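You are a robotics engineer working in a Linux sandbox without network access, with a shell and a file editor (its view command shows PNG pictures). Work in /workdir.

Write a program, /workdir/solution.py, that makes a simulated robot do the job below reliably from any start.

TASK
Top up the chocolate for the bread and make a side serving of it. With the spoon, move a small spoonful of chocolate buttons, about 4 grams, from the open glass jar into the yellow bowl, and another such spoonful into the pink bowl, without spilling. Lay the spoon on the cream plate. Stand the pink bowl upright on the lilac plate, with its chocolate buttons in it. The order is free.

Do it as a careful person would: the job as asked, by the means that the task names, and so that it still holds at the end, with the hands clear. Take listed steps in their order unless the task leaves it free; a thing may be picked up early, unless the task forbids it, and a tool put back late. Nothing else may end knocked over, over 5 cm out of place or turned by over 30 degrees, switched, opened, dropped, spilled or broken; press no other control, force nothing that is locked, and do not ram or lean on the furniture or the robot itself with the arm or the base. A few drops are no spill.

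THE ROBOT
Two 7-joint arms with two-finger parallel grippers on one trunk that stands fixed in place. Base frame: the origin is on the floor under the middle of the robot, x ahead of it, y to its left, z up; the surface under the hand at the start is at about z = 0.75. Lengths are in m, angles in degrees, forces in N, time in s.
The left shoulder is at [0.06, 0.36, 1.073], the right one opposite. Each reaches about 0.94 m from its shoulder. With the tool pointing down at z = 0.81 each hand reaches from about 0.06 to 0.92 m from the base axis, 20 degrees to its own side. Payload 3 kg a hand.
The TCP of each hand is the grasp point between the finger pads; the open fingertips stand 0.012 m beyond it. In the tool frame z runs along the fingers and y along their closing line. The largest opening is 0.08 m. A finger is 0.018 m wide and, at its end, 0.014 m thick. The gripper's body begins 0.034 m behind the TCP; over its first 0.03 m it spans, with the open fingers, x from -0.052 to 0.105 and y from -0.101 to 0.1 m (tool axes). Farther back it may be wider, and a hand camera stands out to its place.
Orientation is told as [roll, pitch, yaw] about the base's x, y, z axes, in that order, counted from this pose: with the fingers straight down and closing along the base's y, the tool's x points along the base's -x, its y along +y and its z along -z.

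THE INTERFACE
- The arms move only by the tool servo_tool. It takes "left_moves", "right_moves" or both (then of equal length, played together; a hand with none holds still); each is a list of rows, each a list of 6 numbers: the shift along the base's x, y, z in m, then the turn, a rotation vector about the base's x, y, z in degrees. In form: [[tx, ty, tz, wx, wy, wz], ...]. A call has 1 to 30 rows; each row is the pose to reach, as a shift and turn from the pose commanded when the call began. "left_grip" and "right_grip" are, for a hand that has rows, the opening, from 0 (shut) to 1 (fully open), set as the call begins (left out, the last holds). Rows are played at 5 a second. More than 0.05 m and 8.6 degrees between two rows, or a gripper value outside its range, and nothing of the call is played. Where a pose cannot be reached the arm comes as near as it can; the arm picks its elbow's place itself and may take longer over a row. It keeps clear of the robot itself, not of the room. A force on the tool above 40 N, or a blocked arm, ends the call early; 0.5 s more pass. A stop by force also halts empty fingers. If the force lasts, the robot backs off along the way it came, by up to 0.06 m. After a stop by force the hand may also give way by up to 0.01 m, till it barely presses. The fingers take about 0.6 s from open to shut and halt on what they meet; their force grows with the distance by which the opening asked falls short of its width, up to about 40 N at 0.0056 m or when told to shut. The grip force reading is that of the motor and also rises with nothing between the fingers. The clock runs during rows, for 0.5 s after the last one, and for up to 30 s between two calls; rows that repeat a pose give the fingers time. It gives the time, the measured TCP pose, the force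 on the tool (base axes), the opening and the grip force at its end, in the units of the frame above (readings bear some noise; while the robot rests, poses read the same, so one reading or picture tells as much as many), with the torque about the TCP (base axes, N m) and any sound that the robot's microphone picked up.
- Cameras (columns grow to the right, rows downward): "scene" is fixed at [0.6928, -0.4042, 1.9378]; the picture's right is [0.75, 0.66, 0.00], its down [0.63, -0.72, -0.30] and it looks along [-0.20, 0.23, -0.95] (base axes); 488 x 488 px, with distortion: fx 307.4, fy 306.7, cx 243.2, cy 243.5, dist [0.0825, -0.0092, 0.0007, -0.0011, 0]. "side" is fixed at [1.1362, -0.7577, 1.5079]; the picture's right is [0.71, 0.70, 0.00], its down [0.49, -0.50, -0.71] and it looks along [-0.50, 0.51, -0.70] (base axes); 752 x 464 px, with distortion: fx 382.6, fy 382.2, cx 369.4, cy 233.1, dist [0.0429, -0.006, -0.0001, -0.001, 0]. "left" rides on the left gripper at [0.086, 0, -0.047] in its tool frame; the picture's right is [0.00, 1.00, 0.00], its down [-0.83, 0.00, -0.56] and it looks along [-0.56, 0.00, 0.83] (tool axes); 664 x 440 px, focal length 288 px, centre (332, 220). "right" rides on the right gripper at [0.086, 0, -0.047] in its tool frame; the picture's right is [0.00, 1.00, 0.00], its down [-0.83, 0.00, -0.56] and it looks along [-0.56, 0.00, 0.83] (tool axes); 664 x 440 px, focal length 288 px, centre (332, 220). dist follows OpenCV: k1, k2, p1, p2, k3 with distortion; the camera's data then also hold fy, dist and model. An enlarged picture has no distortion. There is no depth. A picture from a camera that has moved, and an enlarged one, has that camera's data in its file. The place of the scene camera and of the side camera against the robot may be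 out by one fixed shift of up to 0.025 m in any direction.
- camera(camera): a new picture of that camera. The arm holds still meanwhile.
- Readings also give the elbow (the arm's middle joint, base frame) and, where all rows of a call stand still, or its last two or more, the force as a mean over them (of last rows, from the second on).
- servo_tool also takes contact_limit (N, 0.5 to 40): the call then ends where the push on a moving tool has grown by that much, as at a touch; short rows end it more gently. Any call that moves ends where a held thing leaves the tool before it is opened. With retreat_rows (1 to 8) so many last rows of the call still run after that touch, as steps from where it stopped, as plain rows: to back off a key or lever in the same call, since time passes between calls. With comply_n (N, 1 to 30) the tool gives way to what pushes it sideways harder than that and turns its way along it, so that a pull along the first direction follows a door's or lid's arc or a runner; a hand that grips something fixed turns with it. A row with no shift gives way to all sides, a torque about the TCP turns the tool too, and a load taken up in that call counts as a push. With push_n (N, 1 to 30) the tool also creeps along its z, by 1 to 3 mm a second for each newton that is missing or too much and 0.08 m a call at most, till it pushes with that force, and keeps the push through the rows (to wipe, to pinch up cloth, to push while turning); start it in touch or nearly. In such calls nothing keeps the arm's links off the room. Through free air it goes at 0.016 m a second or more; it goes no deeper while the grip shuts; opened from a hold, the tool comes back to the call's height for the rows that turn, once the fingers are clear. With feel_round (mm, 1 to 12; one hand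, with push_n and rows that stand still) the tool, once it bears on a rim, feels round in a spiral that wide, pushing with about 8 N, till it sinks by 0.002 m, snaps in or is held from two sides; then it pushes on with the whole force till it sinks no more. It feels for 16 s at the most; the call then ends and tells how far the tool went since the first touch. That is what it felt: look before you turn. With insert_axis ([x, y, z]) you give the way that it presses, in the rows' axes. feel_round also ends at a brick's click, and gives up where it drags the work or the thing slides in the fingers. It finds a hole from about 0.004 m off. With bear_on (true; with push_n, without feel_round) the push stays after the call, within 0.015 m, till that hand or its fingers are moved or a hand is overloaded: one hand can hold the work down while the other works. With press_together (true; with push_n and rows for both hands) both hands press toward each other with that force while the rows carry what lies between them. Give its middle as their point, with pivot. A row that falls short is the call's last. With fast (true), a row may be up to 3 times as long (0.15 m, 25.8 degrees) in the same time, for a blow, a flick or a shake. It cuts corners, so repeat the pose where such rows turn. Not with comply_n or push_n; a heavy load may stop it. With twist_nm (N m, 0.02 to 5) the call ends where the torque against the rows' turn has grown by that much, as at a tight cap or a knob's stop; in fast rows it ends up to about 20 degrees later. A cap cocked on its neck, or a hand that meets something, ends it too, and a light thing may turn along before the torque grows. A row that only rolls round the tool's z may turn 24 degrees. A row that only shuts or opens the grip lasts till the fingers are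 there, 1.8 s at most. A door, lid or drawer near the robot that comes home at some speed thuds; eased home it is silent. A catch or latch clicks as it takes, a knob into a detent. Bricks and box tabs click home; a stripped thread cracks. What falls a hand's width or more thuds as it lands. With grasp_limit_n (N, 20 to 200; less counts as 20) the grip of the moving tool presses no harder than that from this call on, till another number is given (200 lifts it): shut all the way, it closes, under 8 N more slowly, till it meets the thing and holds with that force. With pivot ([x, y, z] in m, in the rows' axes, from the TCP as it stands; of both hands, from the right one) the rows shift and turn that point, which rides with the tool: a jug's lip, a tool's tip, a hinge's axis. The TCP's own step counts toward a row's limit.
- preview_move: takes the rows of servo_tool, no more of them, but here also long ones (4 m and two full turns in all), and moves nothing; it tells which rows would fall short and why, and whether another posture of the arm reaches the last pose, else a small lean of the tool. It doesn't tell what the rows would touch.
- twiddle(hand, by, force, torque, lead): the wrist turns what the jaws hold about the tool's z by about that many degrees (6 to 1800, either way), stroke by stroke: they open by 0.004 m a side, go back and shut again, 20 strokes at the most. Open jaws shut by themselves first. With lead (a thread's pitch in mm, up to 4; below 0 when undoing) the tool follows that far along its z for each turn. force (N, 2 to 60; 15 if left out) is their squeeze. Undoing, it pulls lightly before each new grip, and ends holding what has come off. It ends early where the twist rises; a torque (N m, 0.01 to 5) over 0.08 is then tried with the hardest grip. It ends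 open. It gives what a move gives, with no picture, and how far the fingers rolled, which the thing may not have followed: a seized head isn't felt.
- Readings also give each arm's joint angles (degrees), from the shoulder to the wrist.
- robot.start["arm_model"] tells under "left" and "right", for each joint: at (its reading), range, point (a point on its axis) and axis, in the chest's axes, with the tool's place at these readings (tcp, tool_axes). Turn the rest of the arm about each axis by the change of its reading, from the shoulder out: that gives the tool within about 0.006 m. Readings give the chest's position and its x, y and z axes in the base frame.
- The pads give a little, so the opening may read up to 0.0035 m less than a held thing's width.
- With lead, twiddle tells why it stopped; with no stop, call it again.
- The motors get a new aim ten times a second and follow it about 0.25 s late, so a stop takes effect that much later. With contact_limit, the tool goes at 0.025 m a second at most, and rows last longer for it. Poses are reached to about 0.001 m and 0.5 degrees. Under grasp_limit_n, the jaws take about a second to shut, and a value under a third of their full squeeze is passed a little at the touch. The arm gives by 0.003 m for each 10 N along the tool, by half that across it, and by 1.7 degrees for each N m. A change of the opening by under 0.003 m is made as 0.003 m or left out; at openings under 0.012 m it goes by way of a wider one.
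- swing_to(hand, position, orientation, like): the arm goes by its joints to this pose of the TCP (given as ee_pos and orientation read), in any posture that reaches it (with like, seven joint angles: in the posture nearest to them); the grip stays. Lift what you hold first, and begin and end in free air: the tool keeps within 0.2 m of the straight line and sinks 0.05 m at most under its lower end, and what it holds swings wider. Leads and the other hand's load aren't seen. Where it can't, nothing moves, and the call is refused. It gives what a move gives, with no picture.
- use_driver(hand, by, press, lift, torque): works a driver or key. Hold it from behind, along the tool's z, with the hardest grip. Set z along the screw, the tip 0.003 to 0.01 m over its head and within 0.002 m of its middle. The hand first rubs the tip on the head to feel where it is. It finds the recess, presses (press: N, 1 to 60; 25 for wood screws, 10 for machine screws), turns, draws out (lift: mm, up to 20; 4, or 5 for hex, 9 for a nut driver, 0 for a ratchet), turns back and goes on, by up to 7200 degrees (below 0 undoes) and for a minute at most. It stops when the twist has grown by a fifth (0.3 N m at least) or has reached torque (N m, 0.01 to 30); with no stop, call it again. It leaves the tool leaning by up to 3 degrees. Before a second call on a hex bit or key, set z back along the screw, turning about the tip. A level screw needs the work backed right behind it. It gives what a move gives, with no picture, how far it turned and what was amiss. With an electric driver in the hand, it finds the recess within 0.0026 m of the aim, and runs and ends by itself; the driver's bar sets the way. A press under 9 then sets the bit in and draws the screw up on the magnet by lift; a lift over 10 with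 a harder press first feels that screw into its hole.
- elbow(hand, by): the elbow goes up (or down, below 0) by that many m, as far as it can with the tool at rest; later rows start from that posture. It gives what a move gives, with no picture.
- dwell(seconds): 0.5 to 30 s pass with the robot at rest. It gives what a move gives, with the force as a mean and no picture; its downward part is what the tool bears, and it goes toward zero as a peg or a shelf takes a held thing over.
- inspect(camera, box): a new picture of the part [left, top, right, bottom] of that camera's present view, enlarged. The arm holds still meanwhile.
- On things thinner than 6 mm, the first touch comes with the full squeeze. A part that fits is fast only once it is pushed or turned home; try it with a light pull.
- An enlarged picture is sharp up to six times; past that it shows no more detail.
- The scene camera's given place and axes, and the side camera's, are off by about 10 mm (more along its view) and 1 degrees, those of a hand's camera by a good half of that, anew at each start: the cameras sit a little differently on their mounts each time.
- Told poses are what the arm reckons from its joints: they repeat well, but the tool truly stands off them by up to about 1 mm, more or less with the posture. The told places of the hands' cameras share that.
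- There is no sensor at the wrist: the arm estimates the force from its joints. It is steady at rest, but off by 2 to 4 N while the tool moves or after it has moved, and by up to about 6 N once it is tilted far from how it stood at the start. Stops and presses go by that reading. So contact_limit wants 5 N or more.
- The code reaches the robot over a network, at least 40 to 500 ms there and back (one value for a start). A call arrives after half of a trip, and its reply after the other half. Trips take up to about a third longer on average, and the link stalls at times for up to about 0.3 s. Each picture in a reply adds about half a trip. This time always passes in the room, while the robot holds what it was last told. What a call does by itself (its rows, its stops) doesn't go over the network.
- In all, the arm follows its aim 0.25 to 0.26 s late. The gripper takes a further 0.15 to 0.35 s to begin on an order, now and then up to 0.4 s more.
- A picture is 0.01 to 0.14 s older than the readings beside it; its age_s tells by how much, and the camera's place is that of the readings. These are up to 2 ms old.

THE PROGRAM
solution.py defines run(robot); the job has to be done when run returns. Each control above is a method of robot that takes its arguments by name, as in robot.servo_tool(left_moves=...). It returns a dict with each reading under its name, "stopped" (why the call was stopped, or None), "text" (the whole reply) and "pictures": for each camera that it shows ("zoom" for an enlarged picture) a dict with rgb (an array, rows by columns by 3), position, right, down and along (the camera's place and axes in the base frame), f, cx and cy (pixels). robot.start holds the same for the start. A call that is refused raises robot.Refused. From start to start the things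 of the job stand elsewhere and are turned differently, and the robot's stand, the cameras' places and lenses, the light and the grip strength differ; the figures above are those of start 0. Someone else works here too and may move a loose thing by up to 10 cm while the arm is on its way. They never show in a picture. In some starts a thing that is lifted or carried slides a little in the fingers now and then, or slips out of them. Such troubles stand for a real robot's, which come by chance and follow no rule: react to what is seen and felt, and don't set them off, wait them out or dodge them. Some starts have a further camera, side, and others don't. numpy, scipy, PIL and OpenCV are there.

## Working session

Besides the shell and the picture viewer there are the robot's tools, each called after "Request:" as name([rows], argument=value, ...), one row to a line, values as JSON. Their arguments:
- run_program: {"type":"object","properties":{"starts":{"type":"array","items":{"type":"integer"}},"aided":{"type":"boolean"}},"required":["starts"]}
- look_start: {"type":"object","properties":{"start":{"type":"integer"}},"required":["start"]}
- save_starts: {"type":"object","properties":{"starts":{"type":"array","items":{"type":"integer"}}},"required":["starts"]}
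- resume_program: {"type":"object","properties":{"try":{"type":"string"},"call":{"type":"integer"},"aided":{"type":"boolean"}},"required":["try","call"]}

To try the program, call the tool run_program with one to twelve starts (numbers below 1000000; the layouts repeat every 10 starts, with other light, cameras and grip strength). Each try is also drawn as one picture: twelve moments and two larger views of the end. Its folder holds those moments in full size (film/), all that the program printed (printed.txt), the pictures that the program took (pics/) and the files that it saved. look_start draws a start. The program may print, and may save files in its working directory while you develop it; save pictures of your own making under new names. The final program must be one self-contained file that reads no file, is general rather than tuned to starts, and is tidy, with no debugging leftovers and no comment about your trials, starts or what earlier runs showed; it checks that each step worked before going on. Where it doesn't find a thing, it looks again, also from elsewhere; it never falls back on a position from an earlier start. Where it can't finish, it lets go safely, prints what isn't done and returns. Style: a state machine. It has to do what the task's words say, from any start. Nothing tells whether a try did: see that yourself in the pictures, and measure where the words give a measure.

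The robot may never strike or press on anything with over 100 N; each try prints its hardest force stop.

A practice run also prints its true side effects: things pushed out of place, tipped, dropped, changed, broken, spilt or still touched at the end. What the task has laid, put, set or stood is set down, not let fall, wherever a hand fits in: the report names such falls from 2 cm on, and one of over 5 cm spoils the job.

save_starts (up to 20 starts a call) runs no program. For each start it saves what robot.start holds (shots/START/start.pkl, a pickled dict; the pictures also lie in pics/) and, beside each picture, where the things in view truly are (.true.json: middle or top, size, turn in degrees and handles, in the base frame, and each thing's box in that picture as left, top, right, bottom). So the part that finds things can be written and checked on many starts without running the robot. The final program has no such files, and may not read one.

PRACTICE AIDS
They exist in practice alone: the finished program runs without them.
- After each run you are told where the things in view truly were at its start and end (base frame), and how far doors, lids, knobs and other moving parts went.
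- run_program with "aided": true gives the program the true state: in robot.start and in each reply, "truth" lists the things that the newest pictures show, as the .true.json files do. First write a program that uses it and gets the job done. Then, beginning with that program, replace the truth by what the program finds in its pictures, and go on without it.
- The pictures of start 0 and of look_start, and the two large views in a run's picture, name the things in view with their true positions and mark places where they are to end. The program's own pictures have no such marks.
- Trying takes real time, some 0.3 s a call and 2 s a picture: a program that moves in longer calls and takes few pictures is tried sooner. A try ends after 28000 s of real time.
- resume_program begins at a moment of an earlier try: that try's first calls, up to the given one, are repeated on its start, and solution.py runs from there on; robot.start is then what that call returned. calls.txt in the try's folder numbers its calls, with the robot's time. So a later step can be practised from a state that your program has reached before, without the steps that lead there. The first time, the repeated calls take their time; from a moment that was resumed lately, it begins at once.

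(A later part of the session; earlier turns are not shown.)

```bash
cd /workdir && ls src && wc -l src/*.py && cat src/h_count.py
```

```text
a_head.py
b_kin.py
c_view.py
e_round.py
f_spoon.py
g_arm.py
h_count.py
i_find.py
k_spoonwork.py
m_bowl.py
p_job.py
z_run.py
   94 src/a_head.py
   78 src/b_kin.py
   89 src/c_view.py
  143 src/e_round.py
  130 src/f_spoon.py
  315 src/g_arm.py
  172 src/h_count.py
  143 src/i_find.py
  357 src/k_spoonwork.py
  163 src/m_bowl.py
  237 src/p_job.py
    4 src/z_run.py
 1925 total


BUTTON_RADIUS, BUTTON_RISE = 0.0051, 0.0026
BUTTON_COST = 0.22
RIM_SPOTS = np.exp(2j * np.pi * np.arange(24) / 24)
FACE_SPOTS = 0.92 * np.sqrt((np.arange(28) + 0.5) / 28) * np.exp(2.4j * np.arange(28))


def ramp(values, none, full):
    return np.clip((values - none) / (full - none), 0, 1)


def unit(vectors):
    return vectors / np.linalg.norm(vectors, axis=-1, keepdims=True)


def read(image, spots):
    """An image's values at pixels that are given as complex numbers."""
    return cv2.remap(image, spots.real.astype(np.float32), spots.imag.astype(np.float32), cv2.INTER_LINEAR)


def spoon_inside(x, y):
    """The height of the spoon's inner face, and how far the places lie outside its edge."""
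    width, edge, under = spoon_section(x)
    return under + (edge - under) * np.minimum((y / (width + 1e-4)) ** 2, 1), np.abs(y) - width


class HeapView:
    """What one view tells of buttons on the spoon. A button is a row of its middle and its axis, in the spoon's frame."""

    def __init__(self, view, spoon):
        self.view, self.spoon = view, spoon
        hollow = place(spoon, SPOON_HOLLOW)
        scale = view.metres_per_pixel(hollow)
        size = 2 * int(0.04 / scale) + 1
        self.corner = np.round(view.project(hollow)) - size // 2
        patch = cv2.getRectSubPix(view.rgb, (size, size), (self.corner + size // 2).tolist()) / np.float32(view.white)
        red, _, blue = np.moveaxis(np.log(cv2.GaussianBlur(patch, (0, 0), 0.8) + 0.02), -1, 0)
        warmth = red - blue
        # Mirror images in the steel are as brown as the buttons, but lack their sheen.
        brown, dull = ramp(warmth, 0.12, 0.36) * ramp(blue, -0.2, -0.5), ramp(blue, -1.7, -2.4)
        self.colour = np.float32(brown * (2 - 1.6 * dull) - 1)
        slopes = np.array([cv2.Sobel(image, -1, 1, 0) + 1j * cv2.Sobel(image, -1, 0, 1) for image in (blue, warmth)]) / 8
        edges = (slopes ** 2).sum(axis=0) / ((np.abs(slopes) ** 2).sum(axis=0) + 0.06 ** 2)
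        self.edges = [cv2.GaussianBlur(np.float32(np.dstack([edges.real, edges.imag])), (0, 0), blur / scale)
                      for blur in (0.0006, 0.00025)]

    def ellipses(self, buttons):
        """The buttons' outlines: middle, direction and length of the short half axis, long half axis, and distance."""
        x, y, distance = ((place(self.spoon, buttons[:, :3]) - self.view.at) @ self.view.axes).T[..., None]
        axis = (buttons[:, 3:] @ self.spoon[:3, :3].T @ self.view.axes).T[..., None]
        slant, scale = (x + 1j * y) / distance, self.view.focal[0] / distance
        lean = axis[0] + 1j * axis[1] - axis[2] * slant + 1e-9
        short = np.sqrt(BUTTON_RADIUS ** 2 + (BUTTON_RISE ** 2 - BUTTON_RADIUS ** 2) * np.minimum(np.abs(lean), 1) ** 2)
        middle = slant * self.view.focal[0] + complex(*(self.view.middle - self.corner))
        return (np.complex64(middle), np.complex64(lean / np.abs(lean)), np.float32(scale * short),
                np.float32(scale * BUTTON_RADIUS), np.float32(distance))

    def rims(self, ellipses, sharp):
        """Pixels round the outlines, and how much the edges there speak for them."""
        middle, lean, short, long, _ = ellipses
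        spots = middle + lean * np.complex64(short * RIM_SPOTS.real + 1j * long * RIM_SPOTS.imag)
        outward = lean * np.complex64(RIM_SPOTS.real + 1j * short / long * RIM_SPOTS.imag)
        fit = (read(self.edges[sharp], spots).view(np.complex64)[..., 0] * outward.conj() / outward).real
        return spots, (fit - 0.25) * np.abs(outward) / len(RIM_SPOTS)

    def judge(self, others, sharp):
        """A function that tells how much more of the view each of some buttons would explain beside the others."""
        nearest, colour = np.ones_like(self.colour), self.colour.copy()
        their_spots = their_worth = their_distance = np.zeros(0)
        if len(others):
            ellipses = self.ellipses(others)
            spots, worth = self.rims(ellipses, sharp)
            for k in np.argsort(-ellipses[4][:, 0]):
                outline = np.round(np.c_[spots[k].real, spots[k].imag]).astype(np.int32)
                cv2.fillConvexPoly(nearest, outline, float(ellipses[4][k, 0]))
                cv2.fillConvexPoly(colour, outline, 0.0)
            seen = read(nearest, spots) > ellipses[4] - 1e-5
            their_spots, their_worth, their_distance = spots[seen], worth[seen], (ellipses[4] + 0 * worth)[seen]

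        def gains(buttons):
            middle, lean, short, long, distance = ellipses = self.ellipses(buttons)
            spots, worth = self.rims(ellipses, sharp)
            face = read(colour, middle + lean * (short * FACE_SPOTS.real + 1j * long * FACE_SPOTS.imag)) * short / long
            theirs = (their_spots - middle) * lean.conj()
            hidden = ((theirs.real / short) ** 2 + (theirs.imag / long) ** 2 < 1) & (their_distance > distance)
            return face.mean(axis=1) + (worth * (read(nearest, spots) > distance)).sum(axis=1) - hidden @ their_worth

        return gains


class Heap:
    """Counts the buttons on the spoon, by laying out buttons till they explain the colours and edges in all views."""

    def __init__(self, views, spoon):
        self.views, self.random = [HeapView(view, spoon) for view in views], np.random.default_rng(0)
        x, y, over = np.mgrid[40:97:1.5, -19.5:20:1.5, 4:16:1.5] / 1000
        height, outside = spoon_inside(x, y)
        self.places = np.stack([x, y, height + over], -1)[outside < 0]
        self.best = {0: (0.0, np.zeros((0, 6)))}

    def judge(self, others, sharp):
        """A function that gives the worth of further buttons; they may not float, nor reach into the spoon or the others."""
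        judges = [view.judge(others, sharp) for view in self.views]

        def gains(buttons):
            height, outside = spoon_inside(*buttons[:, :2].T)
            over = 1000 * (buttons[:, 2] - height)
            faults = 0.002 * np.maximum(over - 7, 0) ** 2 + 0.05 * (np.minimum(over - 4, 0) ** 2 + np.maximum(1000 * outside, 0) ** 2)
            for other in others:
                towards = buttons[:, :3] - other[:3] + 1e-9
                reach = sum(np.sqrt(BUTTON_RADIUS ** 2 + (BUTTON_RISE ** 2 - BUTTON_RADIUS ** 2) * (unit(towards) * axis).sum(axis=1) ** 2)
                            for axis in (buttons[:, 3:], other[3:]))
                faults += 0.1 * np.maximum(1000 * (reach - np.linalg.norm(towards, axis=1)) - 1.0, 0) ** 2
            return np.mean([judge(buttons) for judge in judges], axis=0) - faults

        return gains

    def polish(self, button, judges):
        """The best button near the given one, and its worth."""
        for step, (sharp, count) in enumerate(((0, 400), (0, 200), (1, 200), (1, 150), (1, 150), (1, 100))):
            spread = np.repeat([0.0012 * 0.65 ** step, 0.5 ** step if step else 2.0], 3)
            tries = button + spread * self.random.standard_normal((count, 6)) * (np.arange(count) > 0)[:, None]
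            tries[:, 3:] = unit(tries[:, 3:])
            gains = judges[sharp](tries)
            button = tries[gains.argmax()]
        return gains.max(), button

    def another(self, buttons):
        """The best further button, and its worth."""
        judges, found = [self.judge(buttons, sharp) for sharp in (0, 1)], []
        tries = np.c_[self.places, unit(self.random.standard_normal(self.places.shape))]
        gains = judges[0](tries)
        for _ in range(4):
            button = tries[gains.argmax()]
            found.append(self.polish(button, judges))
            gains[np.linalg.norm(self.places - button[:3], axis=1) < 0.0035] = -np.inf
        return max(found, key=lambda entry: entry[0])

    def settle(self, buttons, near):
        """Polish the buttons near a place, and keep the layout if it is the best of its size."""
        for k in np.flatnonzero(np.linalg.norm(buttons[:, :3] - near[:3], axis=1) < 0.014):
            judges = [self.judge(np.delete(buttons, k, 0), sharp) for sharp in (0, 1)]
            gain, button = self.polish(buttons[k], judges)
            if gain > judges[1](buttons[k:k + 1])[0]:
                buttons[k] = button
        worth = sum(self.judge(buttons[:k], 1)(buttons[k:k + 1])[0] - BUTTON_COST for k in range(len(buttons)))
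        if worth > self.best.get(len(buttons), (-np.inf,))[0]:
            self.best[len(buttons)] = worth, buttons.copy()

    def grow(self, buttons):
        """Add buttons one by one, up to the first that isn't worth its cost."""
        gain = 1.0
        while gain > BUTTON_COST and len(buttons) < 13:
            gain, button = self.another(buttons)
            buttons = np.r_[buttons, [button]]
            self.settle(buttons, button)

    def count(self):
        """The number of buttons, and by how much it is likelier than any other."""
        self.grow(self.best[0][1])
        for attempt in range(10):
            buttons = max(self.best.values(), key=lambda entry: entry[0])[1]
            if not 0 < len(buttons) < 10:
                break
            worths = [self.judge(np.delete(buttons, k, 0), 1)(buttons[k:k + 1])[0] for k in range(len(buttons))]
            weak = buttons[np.argsort(worths)[attempt // 3 % len(buttons)]]
            rest = buttons[np.argsort(np.linalg.norm(buttons[:, :3] - weak[:3], axis=1))[1 + attempt % 3:]]
            self.settle(rest, weak)
            self.grow(rest)
        (first, count), (second, _) = sorted(((worth, count) for count, (worth, _) in self.best.items()), reverse=True)[:2]
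        return count, first - second
```

```bash
cd /workdir && cat src/k_spoonwork.py && cat exp/full.py && cat evalc.py
```

```text
FINGER_END = 0.012
CARRY_HEIGHT = 0.235
SHOW_HEADING = -85.0
SHOW_PLACES = [(0.53, 0.07), (0.58, 0.14), (0.50, -0.02)]
# A grasp: where along the spoon it is, and how the hand is turned. Edge grasps come from above; the flat one
# comes from behind and takes the handle by its faces, so that the spoon can neither sag nor roll.
Grasp = namedtuple("Grasp", "along flip")
FLAT_GRASP = Grasp(-0.077, None)
GIVING_GRASPS = [Grasp(0.014, 180), Grasp(0.014, 0)]
EDGE_GRASPS = GIVING_GRASPS + [Grasp(along, flip) for along in (-0.012, 0.061, -0.04) for flip in (0, 180)]


def grasp_pose(grasp):
    """The tool's pose in the spoon's frame."""
    if grasp == FLAT_GRASP:
        return pose([grasp.along, 0.0, 0.001], turn("y", 88.5) @ turn("z", -90))
    height = max(FINGER_END + 0.0008, spoon_section(grasp.along)[1] + 0.005)
    return pose([grasp.along, 0.0, height], turn("z", grasp.flip) @ TOOL_DOWN)


def fills(gap, grasp):
    """Whether shut fingers stand as far apart as they do with the spoon between them."""
    width = 0.002 if grasp == FLAT_GRASP else 2 * spoon_section(grasp.along)[0]
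    return max(0.0012, width - 0.01) < gap < width + 0.008


def drawn_back(tool, distance):
    return shifted(tool, -distance * tool[:3, 2])


def spoon_at(tip, heading, pitch):
    """The spoon's pose with its tip at a point, pointing along a heading and pitch degrees down."""
    axes = turn("z", heading) @ turn("y", pitch)
    return pose(tip - axes @ SPOON_TIP, axes)


def least_pitch(forward, height, margin):
    """The least pitch at which the spoon, its tip that far past the jar's axis and that high, clears the rim."""
    rim = np.array([JAR_WALL / 2 - KINDS["jar"].radius, KINDS["jar"].height])
    along = np.linspace(SPOON_SHAPE[0, 0], SPOON_HOLLOW[0], 80)
    under = np.c_[along, 0 * along, spoon_section(along)[2]] - SPOON_TIP
    for pitch in np.arange(0.0, 90.0, 0.5):
        points = (under @ turn("y", pitch).T)[:, ::2] + [forward, height]
        if np.linalg.norm(np.maximum(points - rim, 0), axis=1).min() > margin:
            return pitch
    return 90.0


# A stroke is a list of steps: how far the tip is past a vessel's axis, how high it is, and the spoon's pitch.
BEFORE_VESSEL = (-0.05, CARRY_HEIGHT, 0.0)
OVER_JAR = (-0.01, 0.135, 76.0)
TO_JAR = [(0.02, 0.19, 0.0), (0.02, 0.135, 10.0)]
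INTO_JAR = [(0.018, 0.105, 13.0), (0.012, 0.085, 33.0), (0.005, 0.068, 52.0), (-0.005, 0.055, 76.0), OVER_JAR]
OUT_OF_JAR = [(0.02, 0.125, 12.0), (0.02, 0.17, 0.0)]
SETTLE = [(0.02, 0.305, -26.0)] * 3 + [(0.02, CARRY_HEIGHT, 0.0)]
TO_BOWL = [(0.025, 0.20, 0.0), (0.02, 0.11, 15.0)]
INTO_BOWL = [(0.015, 0.06, 26.0), (0.008, 0.035, 33.0)]


def digging_stroke(depth):
    """Down behind the heap, forward to the far wall, up along that, and away from it well below the rim."""
    wall = 0.04
    forth = np.linspace((-0.003, depth), (wall, depth + 0.002), 12)
    up = np.r_[np.linspace((wall, depth + 0.005), (wall, 0.076), 11), np.linspace((0.037, 0.081), (0.022, 0.097), 6)]
    return ([(-0.005, height, 74.0) for height in np.linspace(0.045, depth, 7)]
            + [(*tip, least_pitch(*tip, 0.004) + 4) for tip in forth]
            + [(*tip, least_pitch(*tip, margin)) for tip, margin in zip(up, np.linspace(0.012, 0.006, len(up)))])


def tipping_stroke(pitch):
    """Tip the spoon out low in a bowl, jog it, and bring it up again."""
    jog = [(0.0, 0.028, pitch), (0.0, 0.028, pitch), (0.0, 0.04, pitch)]
    return [(0.0, 0.028, 45.0)] + jog * 2 + [(0.0, 0.05, 72.0), (0.005, 0.09, 45.0), (0.025, CARRY_HEIGHT, 0.0)]


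class Spoon:
    """Handles the spoon; hold is its pose in the frame of the tool that has it."""

    def __init__(self, rig, finder):
        self.rig, self.room, self.finder = rig, rig.room, finder
        self.arm, self.grasp, self.hold = None, None, None
        self.tipped_into = None

    @property
    def pose(self):
        return self.arm.pose @ self.hold

    @property
    def flat(self):
        return self.arm is not None and self.grasp == FLAT_GRASP

    @property
    def gripped(self):
        return fills(self.arm.gap, self.grasp)

    @property
    def seated(self):
        """Whether the spoon sits well enough in the flat grasp to work with."""
        slip = grasp_pose(self.grasp) @ self.hold
        along, aside, _ = place(slip, [self.grasp.along, 0.0, 0.001]) - [self.grasp.along, 0.0, 0.0]
        return abs(along) < 0.011 and abs(aside) < 0.007 and abs(bearing(slip[:3, 0])) < 15

    def tool(self, spoon):
        return spoon @ np.linalg.inv(self.hold)

    def note_hold(self, arm, grasp, hold):
        """Note which hand has the spoon, if any, and how."""
        if self.arm not in (None, arm):
            self.arm.load, self.arm.laden = np.zeros((0, 3)), False
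        self.arm, self.grasp, self.hold = arm, grasp, hold
        if arm:
            arm.load = place(hold, SPOON_POINTS - 0.004 * UP)

    def check_grip(self):
        if not self.gripped:
            raise Trouble("the spoon is not in the fingers")

    def let_go(self):
        """Open the fingers, note about where the spoon is left, and lift the hand clear."""
        arm, spoon = self.arm, self.pose
        arm.grip(arm.gap + 0.02)
        self.room.spoon = self.room.resting(spoon[:3, 3], bearing(spoon[:3, 0]))
        self.note_hold(None, None, None)
        back = drawn_back(arm.pose, 0.045)
        arm.send(through([arm.pose, back, arm.raised(back, 0.09)], 0.015))
        arm.grip(0.08)

    def low_posture(self, arm, goal, room=JOINT_ROOM):
        """The posture at a pose near the table that can be reached from straight above, or None."""
        joints = arm.posture(goal, 0.001, whole=False)
        if joints is None or arm.ease(joints, between(goal, shifted(goal, 0.17 * UP)), 0.0) < room:
            return None
        return joints

    def can_take(self, arm, grasp, spoon, room=JOINT_ROOM):
        return self.low_posture(arm, spoon @ grasp_pose(grasp), room) is not None

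    def pick(self, arm, grasp):
        """Take the spoon from where it lies; tells whether it was still there."""
        goal = self.room.spoon @ grasp_pose(grasp)
        arm.hover(goal, self.low_posture(arm, goal), shifted(goal, 0.07 * UP))
        if not self.finder.measure_spoon(arm):
            return False
        spoon = self.room.spoon
        moved, turned = apart(goal, spoon @ grasp_pose(grasp))
        if moved > 0.01 or turned > 6:
            return False
        goal = spoon @ grasp_pose(grasp)
        arm.move(shifted(goal, 0.03 * UP), opening=2 * spoon_section(grasp.along)[0] + 0.026)
        arm.move(goal, 0.006, contact_limit=8)
        arm.grip(0.0)
        arm.grip(0.0)
        hold = np.linalg.inv(arm.pose) @ spoon
        hold[1, 3], self.room.spoon = 0.0, None
        self.note_hold(arm, grasp, hold)
        self.check_grip()
        arm.move(shifted(arm.pose, 0.03 * UP), 0.006)
        arm.move(arm.raised(arm.pose, 0.15), 0.02)
        self.check_grip()
        return True

    def laying_pose(self, spoon):
        """The tool's pose that leaves the spoon in a resting pose; held flat, it can only be stood on its tip."""
        if self.flat:
            return self.tool(spoon_at(place(spoon, SPOON_TIP * [1, 1, 0]) + 0.004 * UP, bearing(spoon[:3, 0]), 34.0))
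        return shifted(spoon @ grasp_pose(self.grasp), 0.002 * UP)

    def lay(self, spoon, plate=None):
        """Bring the spoon down to a resting pose and let go; tells whether its plate, if any, was still there."""
        arm, goal = self.arm, self.laying_pose(spoon)
        arm.hover(goal, self.low_posture(arm, goal), shifted(goal, 0.09 * UP))
        self.check_grip()
        for height, step in ((0.045, 0.015), (0.006, 0.005), (0.0, 0.0008)):
            touched = arm.send(between(arm.pose, shifted(goal, height * UP), step), contact_limit=7)
            self.check_grip()
            if not arm.at(shifted(goal, height * UP), 0.008 if touched else 0.004, 3.0):
                raise Trouble("the spoon met something on its way down")
            if plate and height and self.finder.doubts(arm.look(), plate):
                arm.move(arm.raised(arm.pose, 0.15), 0.015)
                return False
        self.let_go()
        return True

    def place_on(self, plate, arm, grasp):
        """A resting pose on a plate to which an arm can bring the spoon by a grasp, or None."""
        centre, options = self.room.things[plate], []
        for heading in range(0, 360, 15):
            spoon = self.room.resting(centre - 0.024 * flat(heading), heading)
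            joints = self.low_posture(arm, spoon @ grasp_pose(grasp))
            free = self.room.clearance(place(spoon, SPOON_POINTS) + 0.01 * UP, but=(plate, "spoon"))
            if joints is not None and free > 0.015:
                options.append((min(arm.chain.room(joints), 15) + 500 * min(arm.clearance(joints, False), 0.03), heading, spoon))
        return max(options)[2] if options else None

    def free_place(self, takers):
        """A pose on bare table to lay the spoon in, where one of the takers (arm and grasp) gets it well; or None."""
        places = [self.room.lying(middle, heading) for heading in range(0, 360, 30)
                  for middle in level_grid(WORK_LOW, WORK_HIGH, 0.03, 0.0).reshape(-1, 3)]
        spots = np.array([place(spoon, SPOON_POINTS) for spoon in places])
        places = [spoon for spoon, sure in zip(places, self.room.on_table(spots)) if sure]
        places.sort(key=lambda spoon: max(span(spoon[:3, 3], arm.chain.shoulder) for arm in (self.arm, takers[0][0])) * 0.5
                    + span(spoon[:3, 3], self.pose[:3, 3]))
        for margin, room in ((0.035, 10.0), (0.02, 5.0)):
            for spoon in places:
                goal = self.laying_pose(spoon)
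                if (self.room.clearance(place(spoon, SPOON_POINTS) * [1, 1, 0] + UP * (self.room.table + margin + 0.001)) > margin
                        and self.room.clearance(place(goal, HAND_POINTS)) > margin - 0.015
                        and self.low_posture(self.arm, goal) is not None
                        and any(self.can_take(arm, grasp, spoon, room) for arm, grasp in takers)):
                    return spoon
        return None

    def ease(self, way):
        """The least room in the joints on straight ways from where the holding arm is through some poses."""
        return self.arm.ease(self.arm.joints, through([self.arm.pose] + way, 0.04, 12.0), 0.003)

    def meeting(self, grasp):
        """The spoon's pose and the giving arm's posture, for the other hand to take it by a grasp."""
        giver, taker, options = self.arm, self.arm.other, []
        for x, y in SHOW_PLACES:
            for heading in SHOW_HEADING + np.array([0, -20, 20]):
                spoon = spoon_at([x, y, self.room.table + 0.14] + 0.08 * flat(heading), heading, 35.0)
                giving, taking = giver.posture(self.tool(spoon)), taker.posture(spoon @ grasp_pose(grasp))
                if giving is not None and taking is not None:
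                    ease = self.ease([self.tool(spoon)]) if self.flat else giver.chain.room(giving)
                    options.append((min(ease, taker.chain.room(taking), 25.0), -len(options), spoon, giving))
        if not options or max(options)[0] < JOINT_ROOM:
            raise Trouble("the hands can't meet")
        return max(options)[2:]

    def hand_over(self, grasp):
        """Pass the spoon to the other hand, which takes it by the grasp."""
        giver, taker = self.arm, self.arm.other
        spoon, posture = self.meeting(grasp)
        if self.flat:
            giver.move(self.tool(spoon))
        else:
            giver.travel(giver.route(self.tool(spoon), posture))
        self.check_grip()
        goal = self.pose @ grasp_pose(grasp)
        if not taker.go((drawn_back(goal, distance) for distance in (0.12, 0.16, 0.2)), beside=[giver.joints]):
            taker.park()
            raise Trouble(f"the {taker.side} hand can't get to the spoon")
        taker.send(between(taker.pose, drawn_back(goal, 0.04), 0.02), 0.044)
        stopped = taker.send(between(taker.pose, goal, 0.005) + [goal], contact_limit=7)
        self.check_grip()
        if not stopped and taker.at(goal, 0.003, 2.0):
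            taker.grip(0.0)
            taker.grip(0.0)
        if not fills(taker.gap, grasp):
            taker.grip(0.044)
            taker.send(between(taker.pose, drawn_back(goal, 0.12), 0.02))
            raise Trouble(f"the {taker.side} hand didn't get hold of the spoon")
        giver.grip(0.03)
        self.note_hold(taker, grasp, np.linalg.inv(grasp_pose(grasp)))
        giver.send(between(giver.pose, drawn_back(giver.pose, 0.12), 0.015))
        giver.grip(0.08)
        self.check_grip()

    def poses(self, stroke, centre, heading):
        """The tool's poses for a stroke at a vessel."""
        return [self.tool(spoon_at(centre + flat(heading) * forward + UP * height, heading, pitch))
                for forward, height, pitch in stroke]

    def level(self):
        """The tool's poses that bring the spoon straight up out of whatever it is in, and level it."""
        tip, heading = place(self.pose, SPOON_TIP), bearing(self.pose[:3, 1]) - 90
        out = shifted(self.arm.pose, UP * max(0.0, self.room.table + 0.14 - tip[2]))
        return [out, self.tool(spoon_at(np.r_[tip[:2], self.room.table + CARRY_HEIGHT], heading, 0.0))]

    def withdraw(self):
        way = self.level() if self.flat else [self.arm.raised(self.arm.pose, 0.15)]
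        self.arm.send(through([self.arm.pose] + way, 0.015, 4.0))

    def approach(self, name, stroke, exactly):
        """Go to where a stroke at a vessel begins, see to that one's place, and give a heading for the stroke."""
        for _ in range(6):
            centre = self.room.things[name]
            headings, eases = sorted(range(-180, 0, 10), key=lambda heading: abs(heading - SHOW_HEADING)), []
            for heading in headings:
                eases.append(min(self.ease(self.poses(stroke, centre, heading)), 20.0))
                if eases[-1] == 20.0:
                    break
            if max(eases) < JOINT_ROOM:
                raise Trouble(f"the spoon can't get into the {name}")
            heading = headings[np.argmax(eases)]
            self.arm.move(self.poses(stroke, centre, heading)[0], 0.02, 5.0)
            if not exactly and not self.finder.doubts(self.arm.look(), name):
                return heading
            found = self.finder.measure(self.arm, name)
            if span(centre, self.room.things[name]) < 0.015:
                if found:
                    return heading
                self.finder.search([name], centre)
        raise Trouble(f"the {name} can't be measured")

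    def work(self, name, start, *stages):
        """Make a stroke at a vessel; between its stages the camera checks that the vessel is still there."""
        stroke = [step for stage in stages for step in stage]
        heading = self.approach(name, [start] + stroke[::2] + stroke[-1:], exactly=start == OVER_JAR)
        for stage in stages:
            if stage is not stages[0] and self.finder.doubts(self.arm.look(), name):
                raise Trouble(f"the {name} has been moved")
            self.arm.laden, self.tipped_into = True, name if stage is stages[-1] else None
            self.arm.play(through([self.arm.pose] + self.poses(stage, self.room.things[name], heading), 0.02, 4.5))
            self.check_grip()

    def scoop(self, depth):
        """Tip what is on the spoon back into the jar and take a new spoonful."""
        if self.arm.laden:
            self.work("jar", BEFORE_VESSEL, TO_JAR, INTO_JAR)
        self.work("jar", OVER_JAR, [(-0.005, 0.06, 74.0)], digging_stroke(depth) + OUT_OF_JAR + SETTLE)

    def pour(self, name, pitch=80.0):
        """Tip what is on the spoon into a vessel."""
        if name == "jar":
            self.work(name, BEFORE_VESSEL, TO_JAR, INTO_JAR + [(0.02, CARRY_HEIGHT, 0.0)])
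        else:
            self.work(name, BEFORE_VESSEL, TO_BOWL, INTO_BOWL, tipping_stroke(pitch))

    def show(self):
        """Hold the spoon level between the arms."""
        goals = [self.tool(spoon_at([x, y, self.room.table + CARRY_HEIGHT] + 0.03 * flat(heading), heading, 0.0))
                 for x, y in SHOW_PLACES for heading in SHOW_HEADING + np.array([0, -25, 25])]
        goal = next((goal for goal in goals if self.ease([goal]) > 2 * JOINT_ROOM), None)
        if goal is None:
            raise Trouble("the spoon can't be held up to the camera")
        self.arm.move(goal, 0.02, 5.0)

    def view(self, side, dip):
        """A close view of the spoon by the other hand, from side degrees off its tip; or None."""
        eye, heading = self.arm.other, bearing(self.pose[:3, 0]) + 180 + side
        sights = [(distance, heading + by, dip - lower) for lower, by in ((0, 0), (5, 0), (5, -0.25 * side), (10, 0))
                  for distance in (0.26, 0.32)]
        if not eye.aim(place(self.pose, SPOON_HOLLOW), sights, beside=[self.arm.joints]):
            return None
        return eye.look(place(self.pose, [0.045, 0.0, 0.01]), 0.05)

    def inspect(self):
        """Measure how the spoon sits in the fingers and count the buttons on it."""
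        for spread in (1.0, 2.5, 2.5):
            self.show()
            views = [view for view in (self.view(*sight) for sight in ((-65, 62), (0, 72), (65, 62))) if view]
            if len(views) < 2:
                raise Trouble("the spoon can't be looked at")
            spoon, score = fit_spoon(views, self.pose, spread * np.array([0.003, 0.002, 0.001, 2.0, 2.0, 3.0]),
                                     np.array([FLAT_GRASP.along, 0.0, 0.001]), OUTLINE[:, 0] > -0.02)
            if score > 0.2:
                moved = np.linalg.norm(place(spoon, SPOON_TIP) - place(self.pose, SPOON_TIP))
                self.note_hold(self.arm, self.grasp, np.linalg.inv(self.arm.pose) @ spoon)
                if moved < 0.025:
                    count = len(find_buttons(views, spoon))
                    self.arm.laden = count > 0
                    return count
        raise Trouble("the spoon can't be made out in the fingers")
import time, traceback
DATA=[]
def clock(j): return round(j.rig.reading['clock'])
def slip(sp):
    if not sp.arm: return None
    S=grasp_pose(sp.grasp)@sp.hold;p=np.array([sp.grasp.along,0,.001]);return np.r_[(place(S,p)-p)*1000,turn_between(np.eye(3),S[:3,:3])].round(1).tolist()
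def wrapstate(name):
    f=getattr(Job,name)
    def g(self,*a):
        t=time.process_time()
        try: r=f(self,*a)
        except Exception as e:
            log(clock(self),name,'!!',repr(e),self.rig.left.gap,self.rig.right.gap);raise
        sp=self.spoon
        log(clock(self),name,'->',getattr(r,'__name__',r),'cpu',round(time.process_time()-t,1),*([self.on_spoon,self.served,'slip',slip(sp),'d',round(self.depth,4),sp.arm.gap] if name=='inspect' else [sp.arm.side,tuple(sp.grasp),sp.arm.gap] if name in('fetch_spoon','hand_over','hand_back') and sp.arm else []))
        return r
    g.__name__=name;setattr(Job,name,g)
for n in 'survey fetch_spoon shift_spoon hand_over hand_back inspect scoop pour empty_spoon lay_spoon fetch_bowl stand_bowl shift_bowl check recover'.split(): wrapstate(n)
_fb=find_buttons
def find_buttons(views,spoon):
    r=_fb(views,spoon);DATA.append(dict(views=[pack(v) for v in views],fit=spoon,par=len(r)));pickle.dump(DATA,open('data.pkl','wb'));return r
_hm=has_moved;HM=[]
def has_moved(view,name,centre):
    places,scores,seen=round_scores(view,name,centre[2],centre-.04,centre+.04);near=np.linalg.norm(places-centre,axis=1)<.012
    r=_hm(view,name,centre);log('   moved?',name,r,'best %.2f here %.2f seen %.2f'%(scores.max(),scores[near].max(),seen[near].mean()));return r
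_fs=fit_spoon
def fit_spoon(views,*a):
    r=_fs(views,*a);log('   fit',len(views),round(r[1],2));return r
@guarded
def run(robot):
    job=Job(robot);job.run();log({k:v.round(3).tolist() for k,v in job.room.things.items()},job.room.spoon[:3,3] if job.room.spoon is not None else None)
    ims=[]
    for n in ('yellow bowl','pink bowl','cream plate'):
        c=job.room.things[n];arm=job.finder.go_and_see(c+UP*.03,.24);ims.append(arm.look(c+UP*.01,.06 if 'bowl' in n else .1).rgb)
    cv2.imwrite('end.png',np.hstack(ims)[...,::-1]);job.rig.left.park();job.rig.right.park()
import sys,os
from cnt import *
from labels import label
from multiprocessing import Pool
import time
def variant(edits):
    s=open('src/h_count.py').read()
    for a,b in edits:
        assert a in s,a;s=s.replace(a,b)
    import dev;G=dict(dev.__dict__);exec(s,G);return G
def one(f,edits=(),only=None):
    out=[];G=variant(edits)
    for n,V,F,par in sets([f]):
        if len(V)==5: V=V[1:4]
        if len(V)<2 or (only and not only(n)): continue
        t=time.process_time();h=G['Heap'](V,F);c,m=h.count();out.append((n,par,c,m,h.best,time.process_time()-t))
    return out
def runs(pats): return [f.split('/')[1] for p in pats for f in sorted(glob.glob(f'runs/{p}/data.pkl'))]
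if __name__=='__main__':
    R=sum(Pool(2).map(one,runs(sys.argv[1:]),1),[]);pickle.dump(R,open('counts.pkl','wb'))
    print('; '.join(f"{n} {label(n)}>{c} m{m:.2f}"+(' XX' if label(n) not in(None,c) else '') for n,par,c,m,b,t in R if (label(n) is None and c) or (label(n) is not None and (c!=label(n) or m<.12))))
    print(sum(label(r[0]) is not None for r in R),'time',np.mean([r[5] for r in R]),max(r[5] for r in R))
```

```bash
cd /workdir && cat src/p_job.py && cat feat.py feat2.py lr.py && cat labels.py
```

```text
BUTTON_GRAMS = 0.7
SERVING = (5, 6)
MOST_SCOOPS = 30
MOST_STEPS = 160
MOST_TROUBLES = 14


class Job:
    """The state machine: each state does one step, checks it and gives the next state."""

    def __init__(self, robot):
        self.rig = Rig(robot)
        self.room, self.finder = self.rig.room, Finder(self.rig)
        self.spoon, self.bowl = Spoon(self.rig, self.finder), Bowl(self.rig, self.finder)
        self.surveyed = self.spoon_laid = self.bowl_stood = False
        self.served = {"yellow bowl": 0, "pink bowl": 0}
        self.on_spoon, self.tippings = 0, 0
        self.scoops, self.misses, self.depth = 0, 0, 0.0145
        self.failed_grasps, self.fumbles = [], 0

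    def run(self):
        state, troubles = self.choose, 0
        for _ in range(MOST_STEPS):
            try:
                state = state()
            except (Trouble, self.rig.robot.Refused) as trouble:
                print(f"{state.__name__}: {trouble}")
                state, troubles = self.recover, troubles + 1
            if state is None or troubles > MOST_TROUBLES:
                break
        self.finish()

    @property
    def short_bowl(self):
        """The bowl that is to get buttons next, or None."""
        short = [name for name, count in self.served.items() if count < SERVING[0]]
        return short[0] if short and self.scoops < MOST_SCOOPS else None

    def choose(self):
        if not self.surveyed:
            return self.survey
        if self.bowl.arm:
            return self.stand_bowl
        if self.spoon.arm and self.fumbles >= 2:
            return self.shift_spoon
        if self.spoon.flat:
            return self.inspect
        if self.spoon.arm and self.short_bowl:
            return self.hand_over if (self.spoon.arm, self.spoon.grasp) in self.takers() else self.shift_spoon
        if self.spoon.arm:
            return self.lay_spoon
        if not self.spoon_laid:
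            return self.fetch_spoon
        return None if self.bowl_stood else self.fetch_bowl

    def survey(self):
        self.finder.search(list(KINDS) + ["spoon"])
        self.finder.calibrate(self.rig.left, "jar")
        self.finder.calibrate(self.rig.right, "pink bowl")
        for name in ("yellow bowl", "lilac plate", "cream plate"):
            self.finder.locate(name)
        self.surveyed = True
        return self.choose

    def takers(self):
        """The arms and grasps by which the spoon's next task can be done."""
        if self.short_bowl:
            return [(self.rig.right, grasp) for grasp in GIVING_GRASPS]
        return [(arm, grasp) for arm in (self.rig.right, self.rig.left) for grasp in GIVING_GRASPS[::-1]
                if self.spoon.place_on("cream plate", arm, grasp) is not None]

    def fetch_spoon(self):
        spoon = self.finder.locate_spoon()
        options = self.takers() + [(arm, grasp) for grasp in EDGE_GRASPS for arm in (self.rig.left, self.rig.right)]
        for arm, grasp in options:
            failures = sum(old == (arm, grasp) and span(where, spoon[:3, 3]) < 0.01 for old, where in self.failed_grasps)
            if failures < 2 and self.spoon.can_take(arm, grasp, spoon):
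                self.failed_grasps.append(((arm, grasp), spoon[:3, 3]))
                if self.spoon.pick(arm, grasp):
                    self.failed_grasps.clear()
                return self.choose
        raise Trouble("the spoon lies where no hand can take it")

    def shift_spoon(self):
        """Lay the spoon on the table, to be taken anew."""
        if self.spoon.arm.laden:
            self.spoon.pour("jar")
            self.spoon.arm.laden = False
        spoon = self.spoon.free_place(self.takers())
        if spoon is None:
            raise Trouble("there is no free place for the spoon")
        self.spoon.lay(spoon)
        self.fumbles = 0
        return self.choose

    def pass_spoon(self, grasp):
        self.fumbles += 1
        self.spoon.hand_over(grasp)
        self.fumbles = 0
        return self.choose

    def hand_over(self):
        return self.pass_spoon(FLAT_GRASP)

    def hand_back(self):
        grasps = [grasp for arm, grasp in self.takers() if arm is self.spoon.arm.other]
        return self.pass_spoon((grasps + GIVING_GRASPS)[0])

    def note_count(self, count):
        """Note how many buttons are on the spoon; those gone since it was tipped into a bowl are in that."""
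        if self.spoon.tipped_into in self.served:
            self.served[self.spoon.tipped_into] += max(0, self.on_spoon - count)
        self.on_spoon, self.spoon.tipped_into = count, None

    def inspect(self):
        self.fumbles += 1
        count = self.spoon.inspect()
        self.fumbles -= 1
        self.note_count(count)
        if self.short_bowl and count and self.tippings < 3 and self.fits(count):
            return self.pour
        if self.short_bowl and self.spoon.seated:
            return self.scoop
        if count and self.tippings < 3:
            return self.empty_spoon
        return self.hand_back

    def fits(self, count):
        """Whether this spoonful will do; after many that didn't, a serving is made up in parts."""
        total = self.served[self.short_bowl] + count
        return total <= SERVING[1] and (total >= SERVING[0] or self.misses >= 10)

    def scoop(self):
        if self.misses:
            lack = np.mean(SERVING) - self.served[self.short_bowl] - self.on_spoon
            self.depth = np.clip(self.depth - 0.0004 * lack, 0.009, 0.024)
        self.misses, self.tippings = self.misses + 1, 0
        self.spoon.scoop(self.depth)
        self.scoops += 1
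        return self.inspect

    def pour(self):
        self.spoon.pour(self.short_bowl, 80.0 + 8.0 * self.tippings)
        self.misses, self.tippings = 0, self.tippings + 1
        return self.inspect

    def empty_spoon(self):
        self.tippings += 1
        self.spoon.pour("jar")
        return self.inspect

    def spoon_on_plate(self):
        """Look whether the spoon lies on the cream plate."""
        plate, spoon = self.finder.locate("cream plate"), self.finder.locate_spoon()
        return span(plate, spoon[:3, 3]) < 0.04 and span(plate, place(spoon, SPOON_HOLLOW)) < 0.065

    def lay_spoon(self):
        spoon = self.spoon.place_on("cream plate", self.spoon.arm, self.spoon.grasp)
        if spoon is None:
            return self.shift_spoon
        if self.spoon.lay(spoon, "cream plate"):
            self.spoon_laid = self.spoon_on_plate()
        else:
            self.finder.locate("cream plate")
        return self.choose

    def fetch_bowl(self):
        if span(self.room.things["pink bowl"], self.room.things["lilac plate"]) > 0.11:
            self.finder.locate("lilac plate")
        self.finder.locate("pink bowl")
        self.bowl.pick(self.room.things["lilac plate"] + UP * PLATE_FLOOR)
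        return self.choose

    def stand_bowl(self):
        foot = self.room.things["lilac plate"] + UP * PLATE_FLOOR
        if self.bowl.way_to(foot) is None:
            return self.shift_bowl
        if self.bowl.stand(foot, "lilac plate"):
            return self.check
        self.bowl.look_for("lilac plate")
        return self.choose

    def shift_bowl(self):
        """Stand the bowl on the table, to be taken anew."""
        foot = self.bowl.free_place()
        if foot is None:
            raise Trouble("there is no free place for the pink bowl")
        self.bowl.stand(foot)
        return self.choose

    def check(self):
        self.bowl_stood = self.bowl.on_plate()
        self.spoon_laid = self.spoon_on_plate()
        return self.choose

    def recover(self):
        """Bring the hands into free air, and forget what they have lost."""
        for handler in (self.spoon, self.bowl):
            if handler.arm:
                handler.arm.grip(0.0)
                if not handler.gripped:
                    handler.let_go()
        if self.spoon.arm:
            self.spoon.withdraw()
        else:
            self.note_count(0)
        for arm in (self.rig.left, self.rig.right):
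            if arm not in (self.spoon.arm, self.bowl.arm):
                arm.send(between(arm.pose, arm.raised(arm.pose, 0.13), 0.015))
                arm.grip(0.08)
        return self.choose

    def put_down(self):
        """Leave what the hands still hold on the table."""
        if self.bowl.arm:
            foot = self.bowl.free_place()
            if foot is None:
                self.bowl.set_down(self.bowl.pose[2, 3] - self.room.table + 0.008)
            else:
                self.bowl.stand(foot)
        if self.spoon.arm:
            spoon = self.spoon.free_place([(self.spoon.arm, self.spoon.grasp)])
            if spoon is not None:
                self.spoon.lay(spoon)

    def finish(self):
        for step in (self.put_down, self.rig.left.park, self.rig.right.park):
            try:
                step()
            except (Trouble, self.rig.robot.Refused) as trouble:
                print(f"finish: {trouble}")
        for name, count in self.served.items():
            print(f"{'Done' if count >= SERVING[0] else 'Not done'}: the {name} got about {count * BUTTON_GRAMS:.1f} g")
        print(f"{'Done' if self.spoon_laid else 'Not done'}: laying the spoon on the cream plate")
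        print(f"{'Done' if self.bowl_stood else 'Not done'}: standing the pink bowl on the lilac plate")
from evalc import *
R={r[0]:r for r in pickle.load(open('counts.pkl','rb'))}
def mine(f):
    out=[]
    for n,V,F,par in sets([f]):
        if n not in R: continue
        c,m,best=R[n][2:5];L=label(n)
        if L is None and m>=.12: L=c
        if L is None or L>9: continue
        if len(V)==5: V=V[1:4]
        h=Heap(V,F);B=best[min(L,max(best))][1]
        while len(B)<L:
            g,b=h.another(B);B=np.r_[B,[b]];h.settle(B,b)
        ex=[];P=h.places.copy()
        for k in range(5):
            g,b=h.another(B);ex.append(b);h.places=h.places[np.linalg.norm(h.places-b[:3],axis=1)>.004]
        out.append((n,f,B,np.array(ex)))
    return out
if __name__=='__main__':
    pickle.dump(sum(Pool(2).map(mine,runs(sys.argv[1:]),1),[]),open('mined.pkl','wb'))
from evalc import *
M={m[0]:m for m in pickle.load(open('mined.pkl','rb'))}
def maps(s):
    v=s.view;size=s.colour.shape[0];sc=v.metres_per_pixel(place(s.spoon,SPOON_HOLLOW))
    patch=cv2.getRectSubPix(v.rgb,(size,size),(s.corner+size//2).tolist())/np.float32(v.white)
    red,green,blue=np.moveaxis(np.log(cv2.GaussianBlur(patch,(0,0),.8)+.02),-1,0);w=red-blue
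    brown=ramp(w,.12,.36)*ramp(blue,-.2,-.5);dull=ramp(blue,-1.7,-2.4)
    g={k:(cv2.Sobel(i,-1,1,0)+1j*cv2.Sobel(i,-1,0,1))/8 for k,i in(('b',blue),('w',w),('r',red))}
    A={'area':brown*0+1,'brown':brown,'dull':brown*dull,'rich':brown*ramp(w,.85,1.1),'dark':ramp(red,-1.6,-2.2),'bright':ramp(blue,-.5,-.1),'pale':ramp(w,0,.15)*ramp(blue,-.1,-.4)}
    bl=lambda z,b:(lambda a:a[...,0]+1j*a[...,1])(cv2.GaussianBlur(np.float32(np.dstack([z.real,z.imag])),(0,0),b/sc))
    E={};
    for ks in('bw','b','r','w'):
        for f in(.03,.06,.15):
            E[f'e{ks}{f}']=bl(sum(g[k]**2 for k in ks)/(sum(abs(g[k])**2 for k in ks)+f*f),.00025)
    E['ebw.06wide']=bl(sum(g[k]**2 for k in 'bw')/(sum(abs(g[k])**2 for k in 'bw')+.06**2),.0005)
    S={'s'+k:bl(g[k]/(abs(g[k])+.06),.0002) for k in 'bwr'}
    I={'busy'+k:np.float32(abs(g[k])**2/(abs(g[k])**2+.06**2)) for k in 'bwr'}
    I['lr']=np.float32(red+1);I['lw']=np.float32(w-.5);I['ibrown']=np.float32(brown);I['idull']=np.float32(brown*dull)
    Q={'qbrown':np.float32(brown),'qdull':np.float32(brown*dull),'qwarm':np.float32(w-.5)}
    return {k:np.float32(a) for k,a in A.items()},E,S,I,Q
def rc(im,z): return read(np.float32(im.real),z)+1j*read(np.float32(im.imag),z)
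RS=np.exp(2j*np.pi*np.arange(48)/48);FS=np.sqrt((np.arange(150)+.5)/150)*np.exp(2.4j*np.arange(150))
def total(s,mp,B):
    A,E,S,I,Q=mp;f={}
    if not len(B): return None
    u,m,b,a,d=s.ellipses(B)
    def vis(z):
        w=(z[None]-u[:,None])*m[:,None].conj();ins=((w.real/b[:,None])**2+(w.imag/a[:,None])**2<1)&(d[:,None]<d[None]-1e-7);return ~ins.any(0)
    at=lambda p:u+m*(b*p.real+1j*a*p.imag)
    z=at(FS*.92);W=vis(z)*(b/a)/len(FS)
    for k,im in A.items(): f[k]=(read(im,z)*W).sum()
    core=abs(FS)<.8
    for k,im in I.items(): f[k]=(read(im,z)*W*core).sum()
    z=at(RS);o=m*(RS.real+1j*b/a*RS.imag);W=vis(z)*abs(o)/len(RS);o=o/abs(o);f['len']=W.sum();px=a/5.1
    for k,im in E.items(): f[k]=((rc(im,z)*(o*o).conj()).real*W).sum()
    for k,im in S.items():
        for off in(-.8,0,.5): f[f'{k}{off}']=((rc(im,z+o*px*off)*o.conj()).real*W).sum()
    for k,im in Q.items():
        for off in(-.5,.9): f[f'{k}{off}']=(read(im,z+o*px*off)*W).sum()
    return f
def prior(b,others):
    h,o=spoon_inside(*b[:2]);over=1000*(b[2]-h);f={'high':max(over-7,0)**2/100,'low':min(over-4,0)**2/10,'out':max(1000*o,0)**2/10,'ovl':0.,'flatness':abs(b[5])};gaps=[over-5]
    for q in others:
        t=b[:3]-q[:3];reach=sum(np.sqrt(BUTTON_RADIUS**2+(BUTTON_RISE**2-BUTTON_RADIUS**2)*(unit(t)@ax)**2) for ax in(b[3:],q[3:]));v=1000*(reach-np.linalg.norm(t));f['ovl']+=max(v-1,0)**2/10;gaps.append(-v)
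    f['float']=max(min(gaps),0)/5;return f
def feats(f):
    out=[]
    for n,V,F,par in sets([f]):
        if n not in M: continue
        if len(V)==5: V=V[1:4]
        _,_,B,X=M[n];S=[HeapView(v,F) for v in V];MP=[maps(s) for s in S]
        def T(B):
            t=[total(s,mp,B) for s,mp in zip(S,MP)];return None if t[0] is None else {k:np.mean([x[k] for x in t]) for k in t[0]}
        diff=lambda p,q:p if q is None else {k:p[k]-q[k] for k in p}
        t0=T(B)
        for k in range(len(B)): o=np.delete(B,k,0);out.append((n,1,{**diff(t0,T(o)),**prior(B[k],o)}))
        for x in X: out.append((n,0,{**diff(T(np.r_[B,[x]]),t0),**prior(x,B)}))
    return out
if __name__=='__main__':
    D=sum(Pool(2).map(feats,sorted({m[1] for m in M.values()}),1),[]);pickle.dump(D,open('feats.pkl','wb'));print(len(D))
import pickle,numpy as np,sys
from scipy.optimize import minimize
D=pickle.load(open('feats.pkl','rb'));K=list(D[0][2]);X=np.array([[d[2][k] for k in K] for d in D]);y=np.array([d[1] for d in D]);grp=np.unique([d[0][:d[0].rfind('/')] for d in D],return_inverse=True)[1]%5
def fit(X,y,l=.004):
    X=np.c_[X,np.ones(len(X))];s=2*y-1;w=np.zeros(X.shape[1])
    for _ in range(25):
        p=1/(1+np.exp(np.clip(s*(X@w),-40,40)));g=-(X*(s*p)[:,None]).sum(0)+2*l*w;H=(X*(p*(1-p))[:,None]).T@X+2*l*np.eye(len(w));w-=np.linalg.solve(H,g)
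    return w
def cv(ks):
    i=[K.index(k) for k in ks];z=np.zeros(len(y))
    for g in range(5): w=fit(X[grp!=g][:,i],y[grp!=g]);z[grp==g]=X[grp==g][:,i]@w[:-1]+w[-1]
    m=(2*y-1)*z;return np.minimum(np.logaddexp(0,-m),5).sum(),(m<0).sum(),z
base=['area','brown','dull','len','ebw0.06','high','low','out','ovl'] if len(sys.argv)<2 else sys.argv[1].split(',')
cur=X[:,[K.index(k) for k in['area','brown','dull','len','ebw0.06','high','low','out','ovl']]]@[-1,2,-1.6,-.25,1,-.2,-.5,-.5,-1]
print('now',[(t,((cur>t)&(y==0)).sum(),((cur<t)&(y==1)).sum()) for t in(.1,.15,.2)])
for it in range(6):
    l,e,z=cv(base);w=fit(X[:,[K.index(k) for k in base]],y);print(round(l,1),e,dict(zip(base+['1'],w.round(1).tolist())))
    r=sorted((round(cv(base+[k])[0],1),k) for k in K if k not in base);print('   ',[(float(a),b) for a,b in r[:4]]);base=base+[r[0][1]]
print([(D[i][0],int(y[i]),round(float(z[i]),1)) for i in np.argsort((2*y-1)*z)[:14]])
LAB={'010/27':dict(enumerate([0,4,5,3,6,5,1])),'011/21':dict(enumerate([0,4,4,0,1,0,0,3,0,0,1,1,1,1,1])),'011/28':dict(enumerate([0,2,2])),
'014/0':{1:7,2:3,3:8,5:5,6:4,7:7},'014/1':{1:3,2:8,3:5,6:4,7:6},'014/4':{3:5,5:4,6:8,7:5},'014/5':{4:8,5:1,6:4,9:3,10:5,12:6},
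'017/2':{1:7,2:7,3:4,4:4,5:3,6:3,7:5,8:5,9:4,10:4,11:8,12:8},'018/7':{1:11,2:3,3:6,4:5,7:2,9:6,10:5,11:4,12:3,14:4},
'019/100':{4:7,10:5},'019/102':{2:6,6:5},'019/106':{3:5,8:6},'019/109':{3:7,10:4},
'020/101':{4:6,7:5},'020/103':{3:6,5:5},'020/104':{2:6,6:5},'020/105':{3:5,9:6},'020/107':{2:5,5:5}}
def label(n):
    a,b,c=n.split('/');return LAB.get(a+'/'+b,{}).get(int(c))
LAB['010/27'][4]=5;LAB['020/105'].update({3:6,7:3,8:8});LAB['020/101'].update({1:9,2:8});LAB['020/103'].update({1:8,2:7});LAB['017/2'].update({16:2})
```

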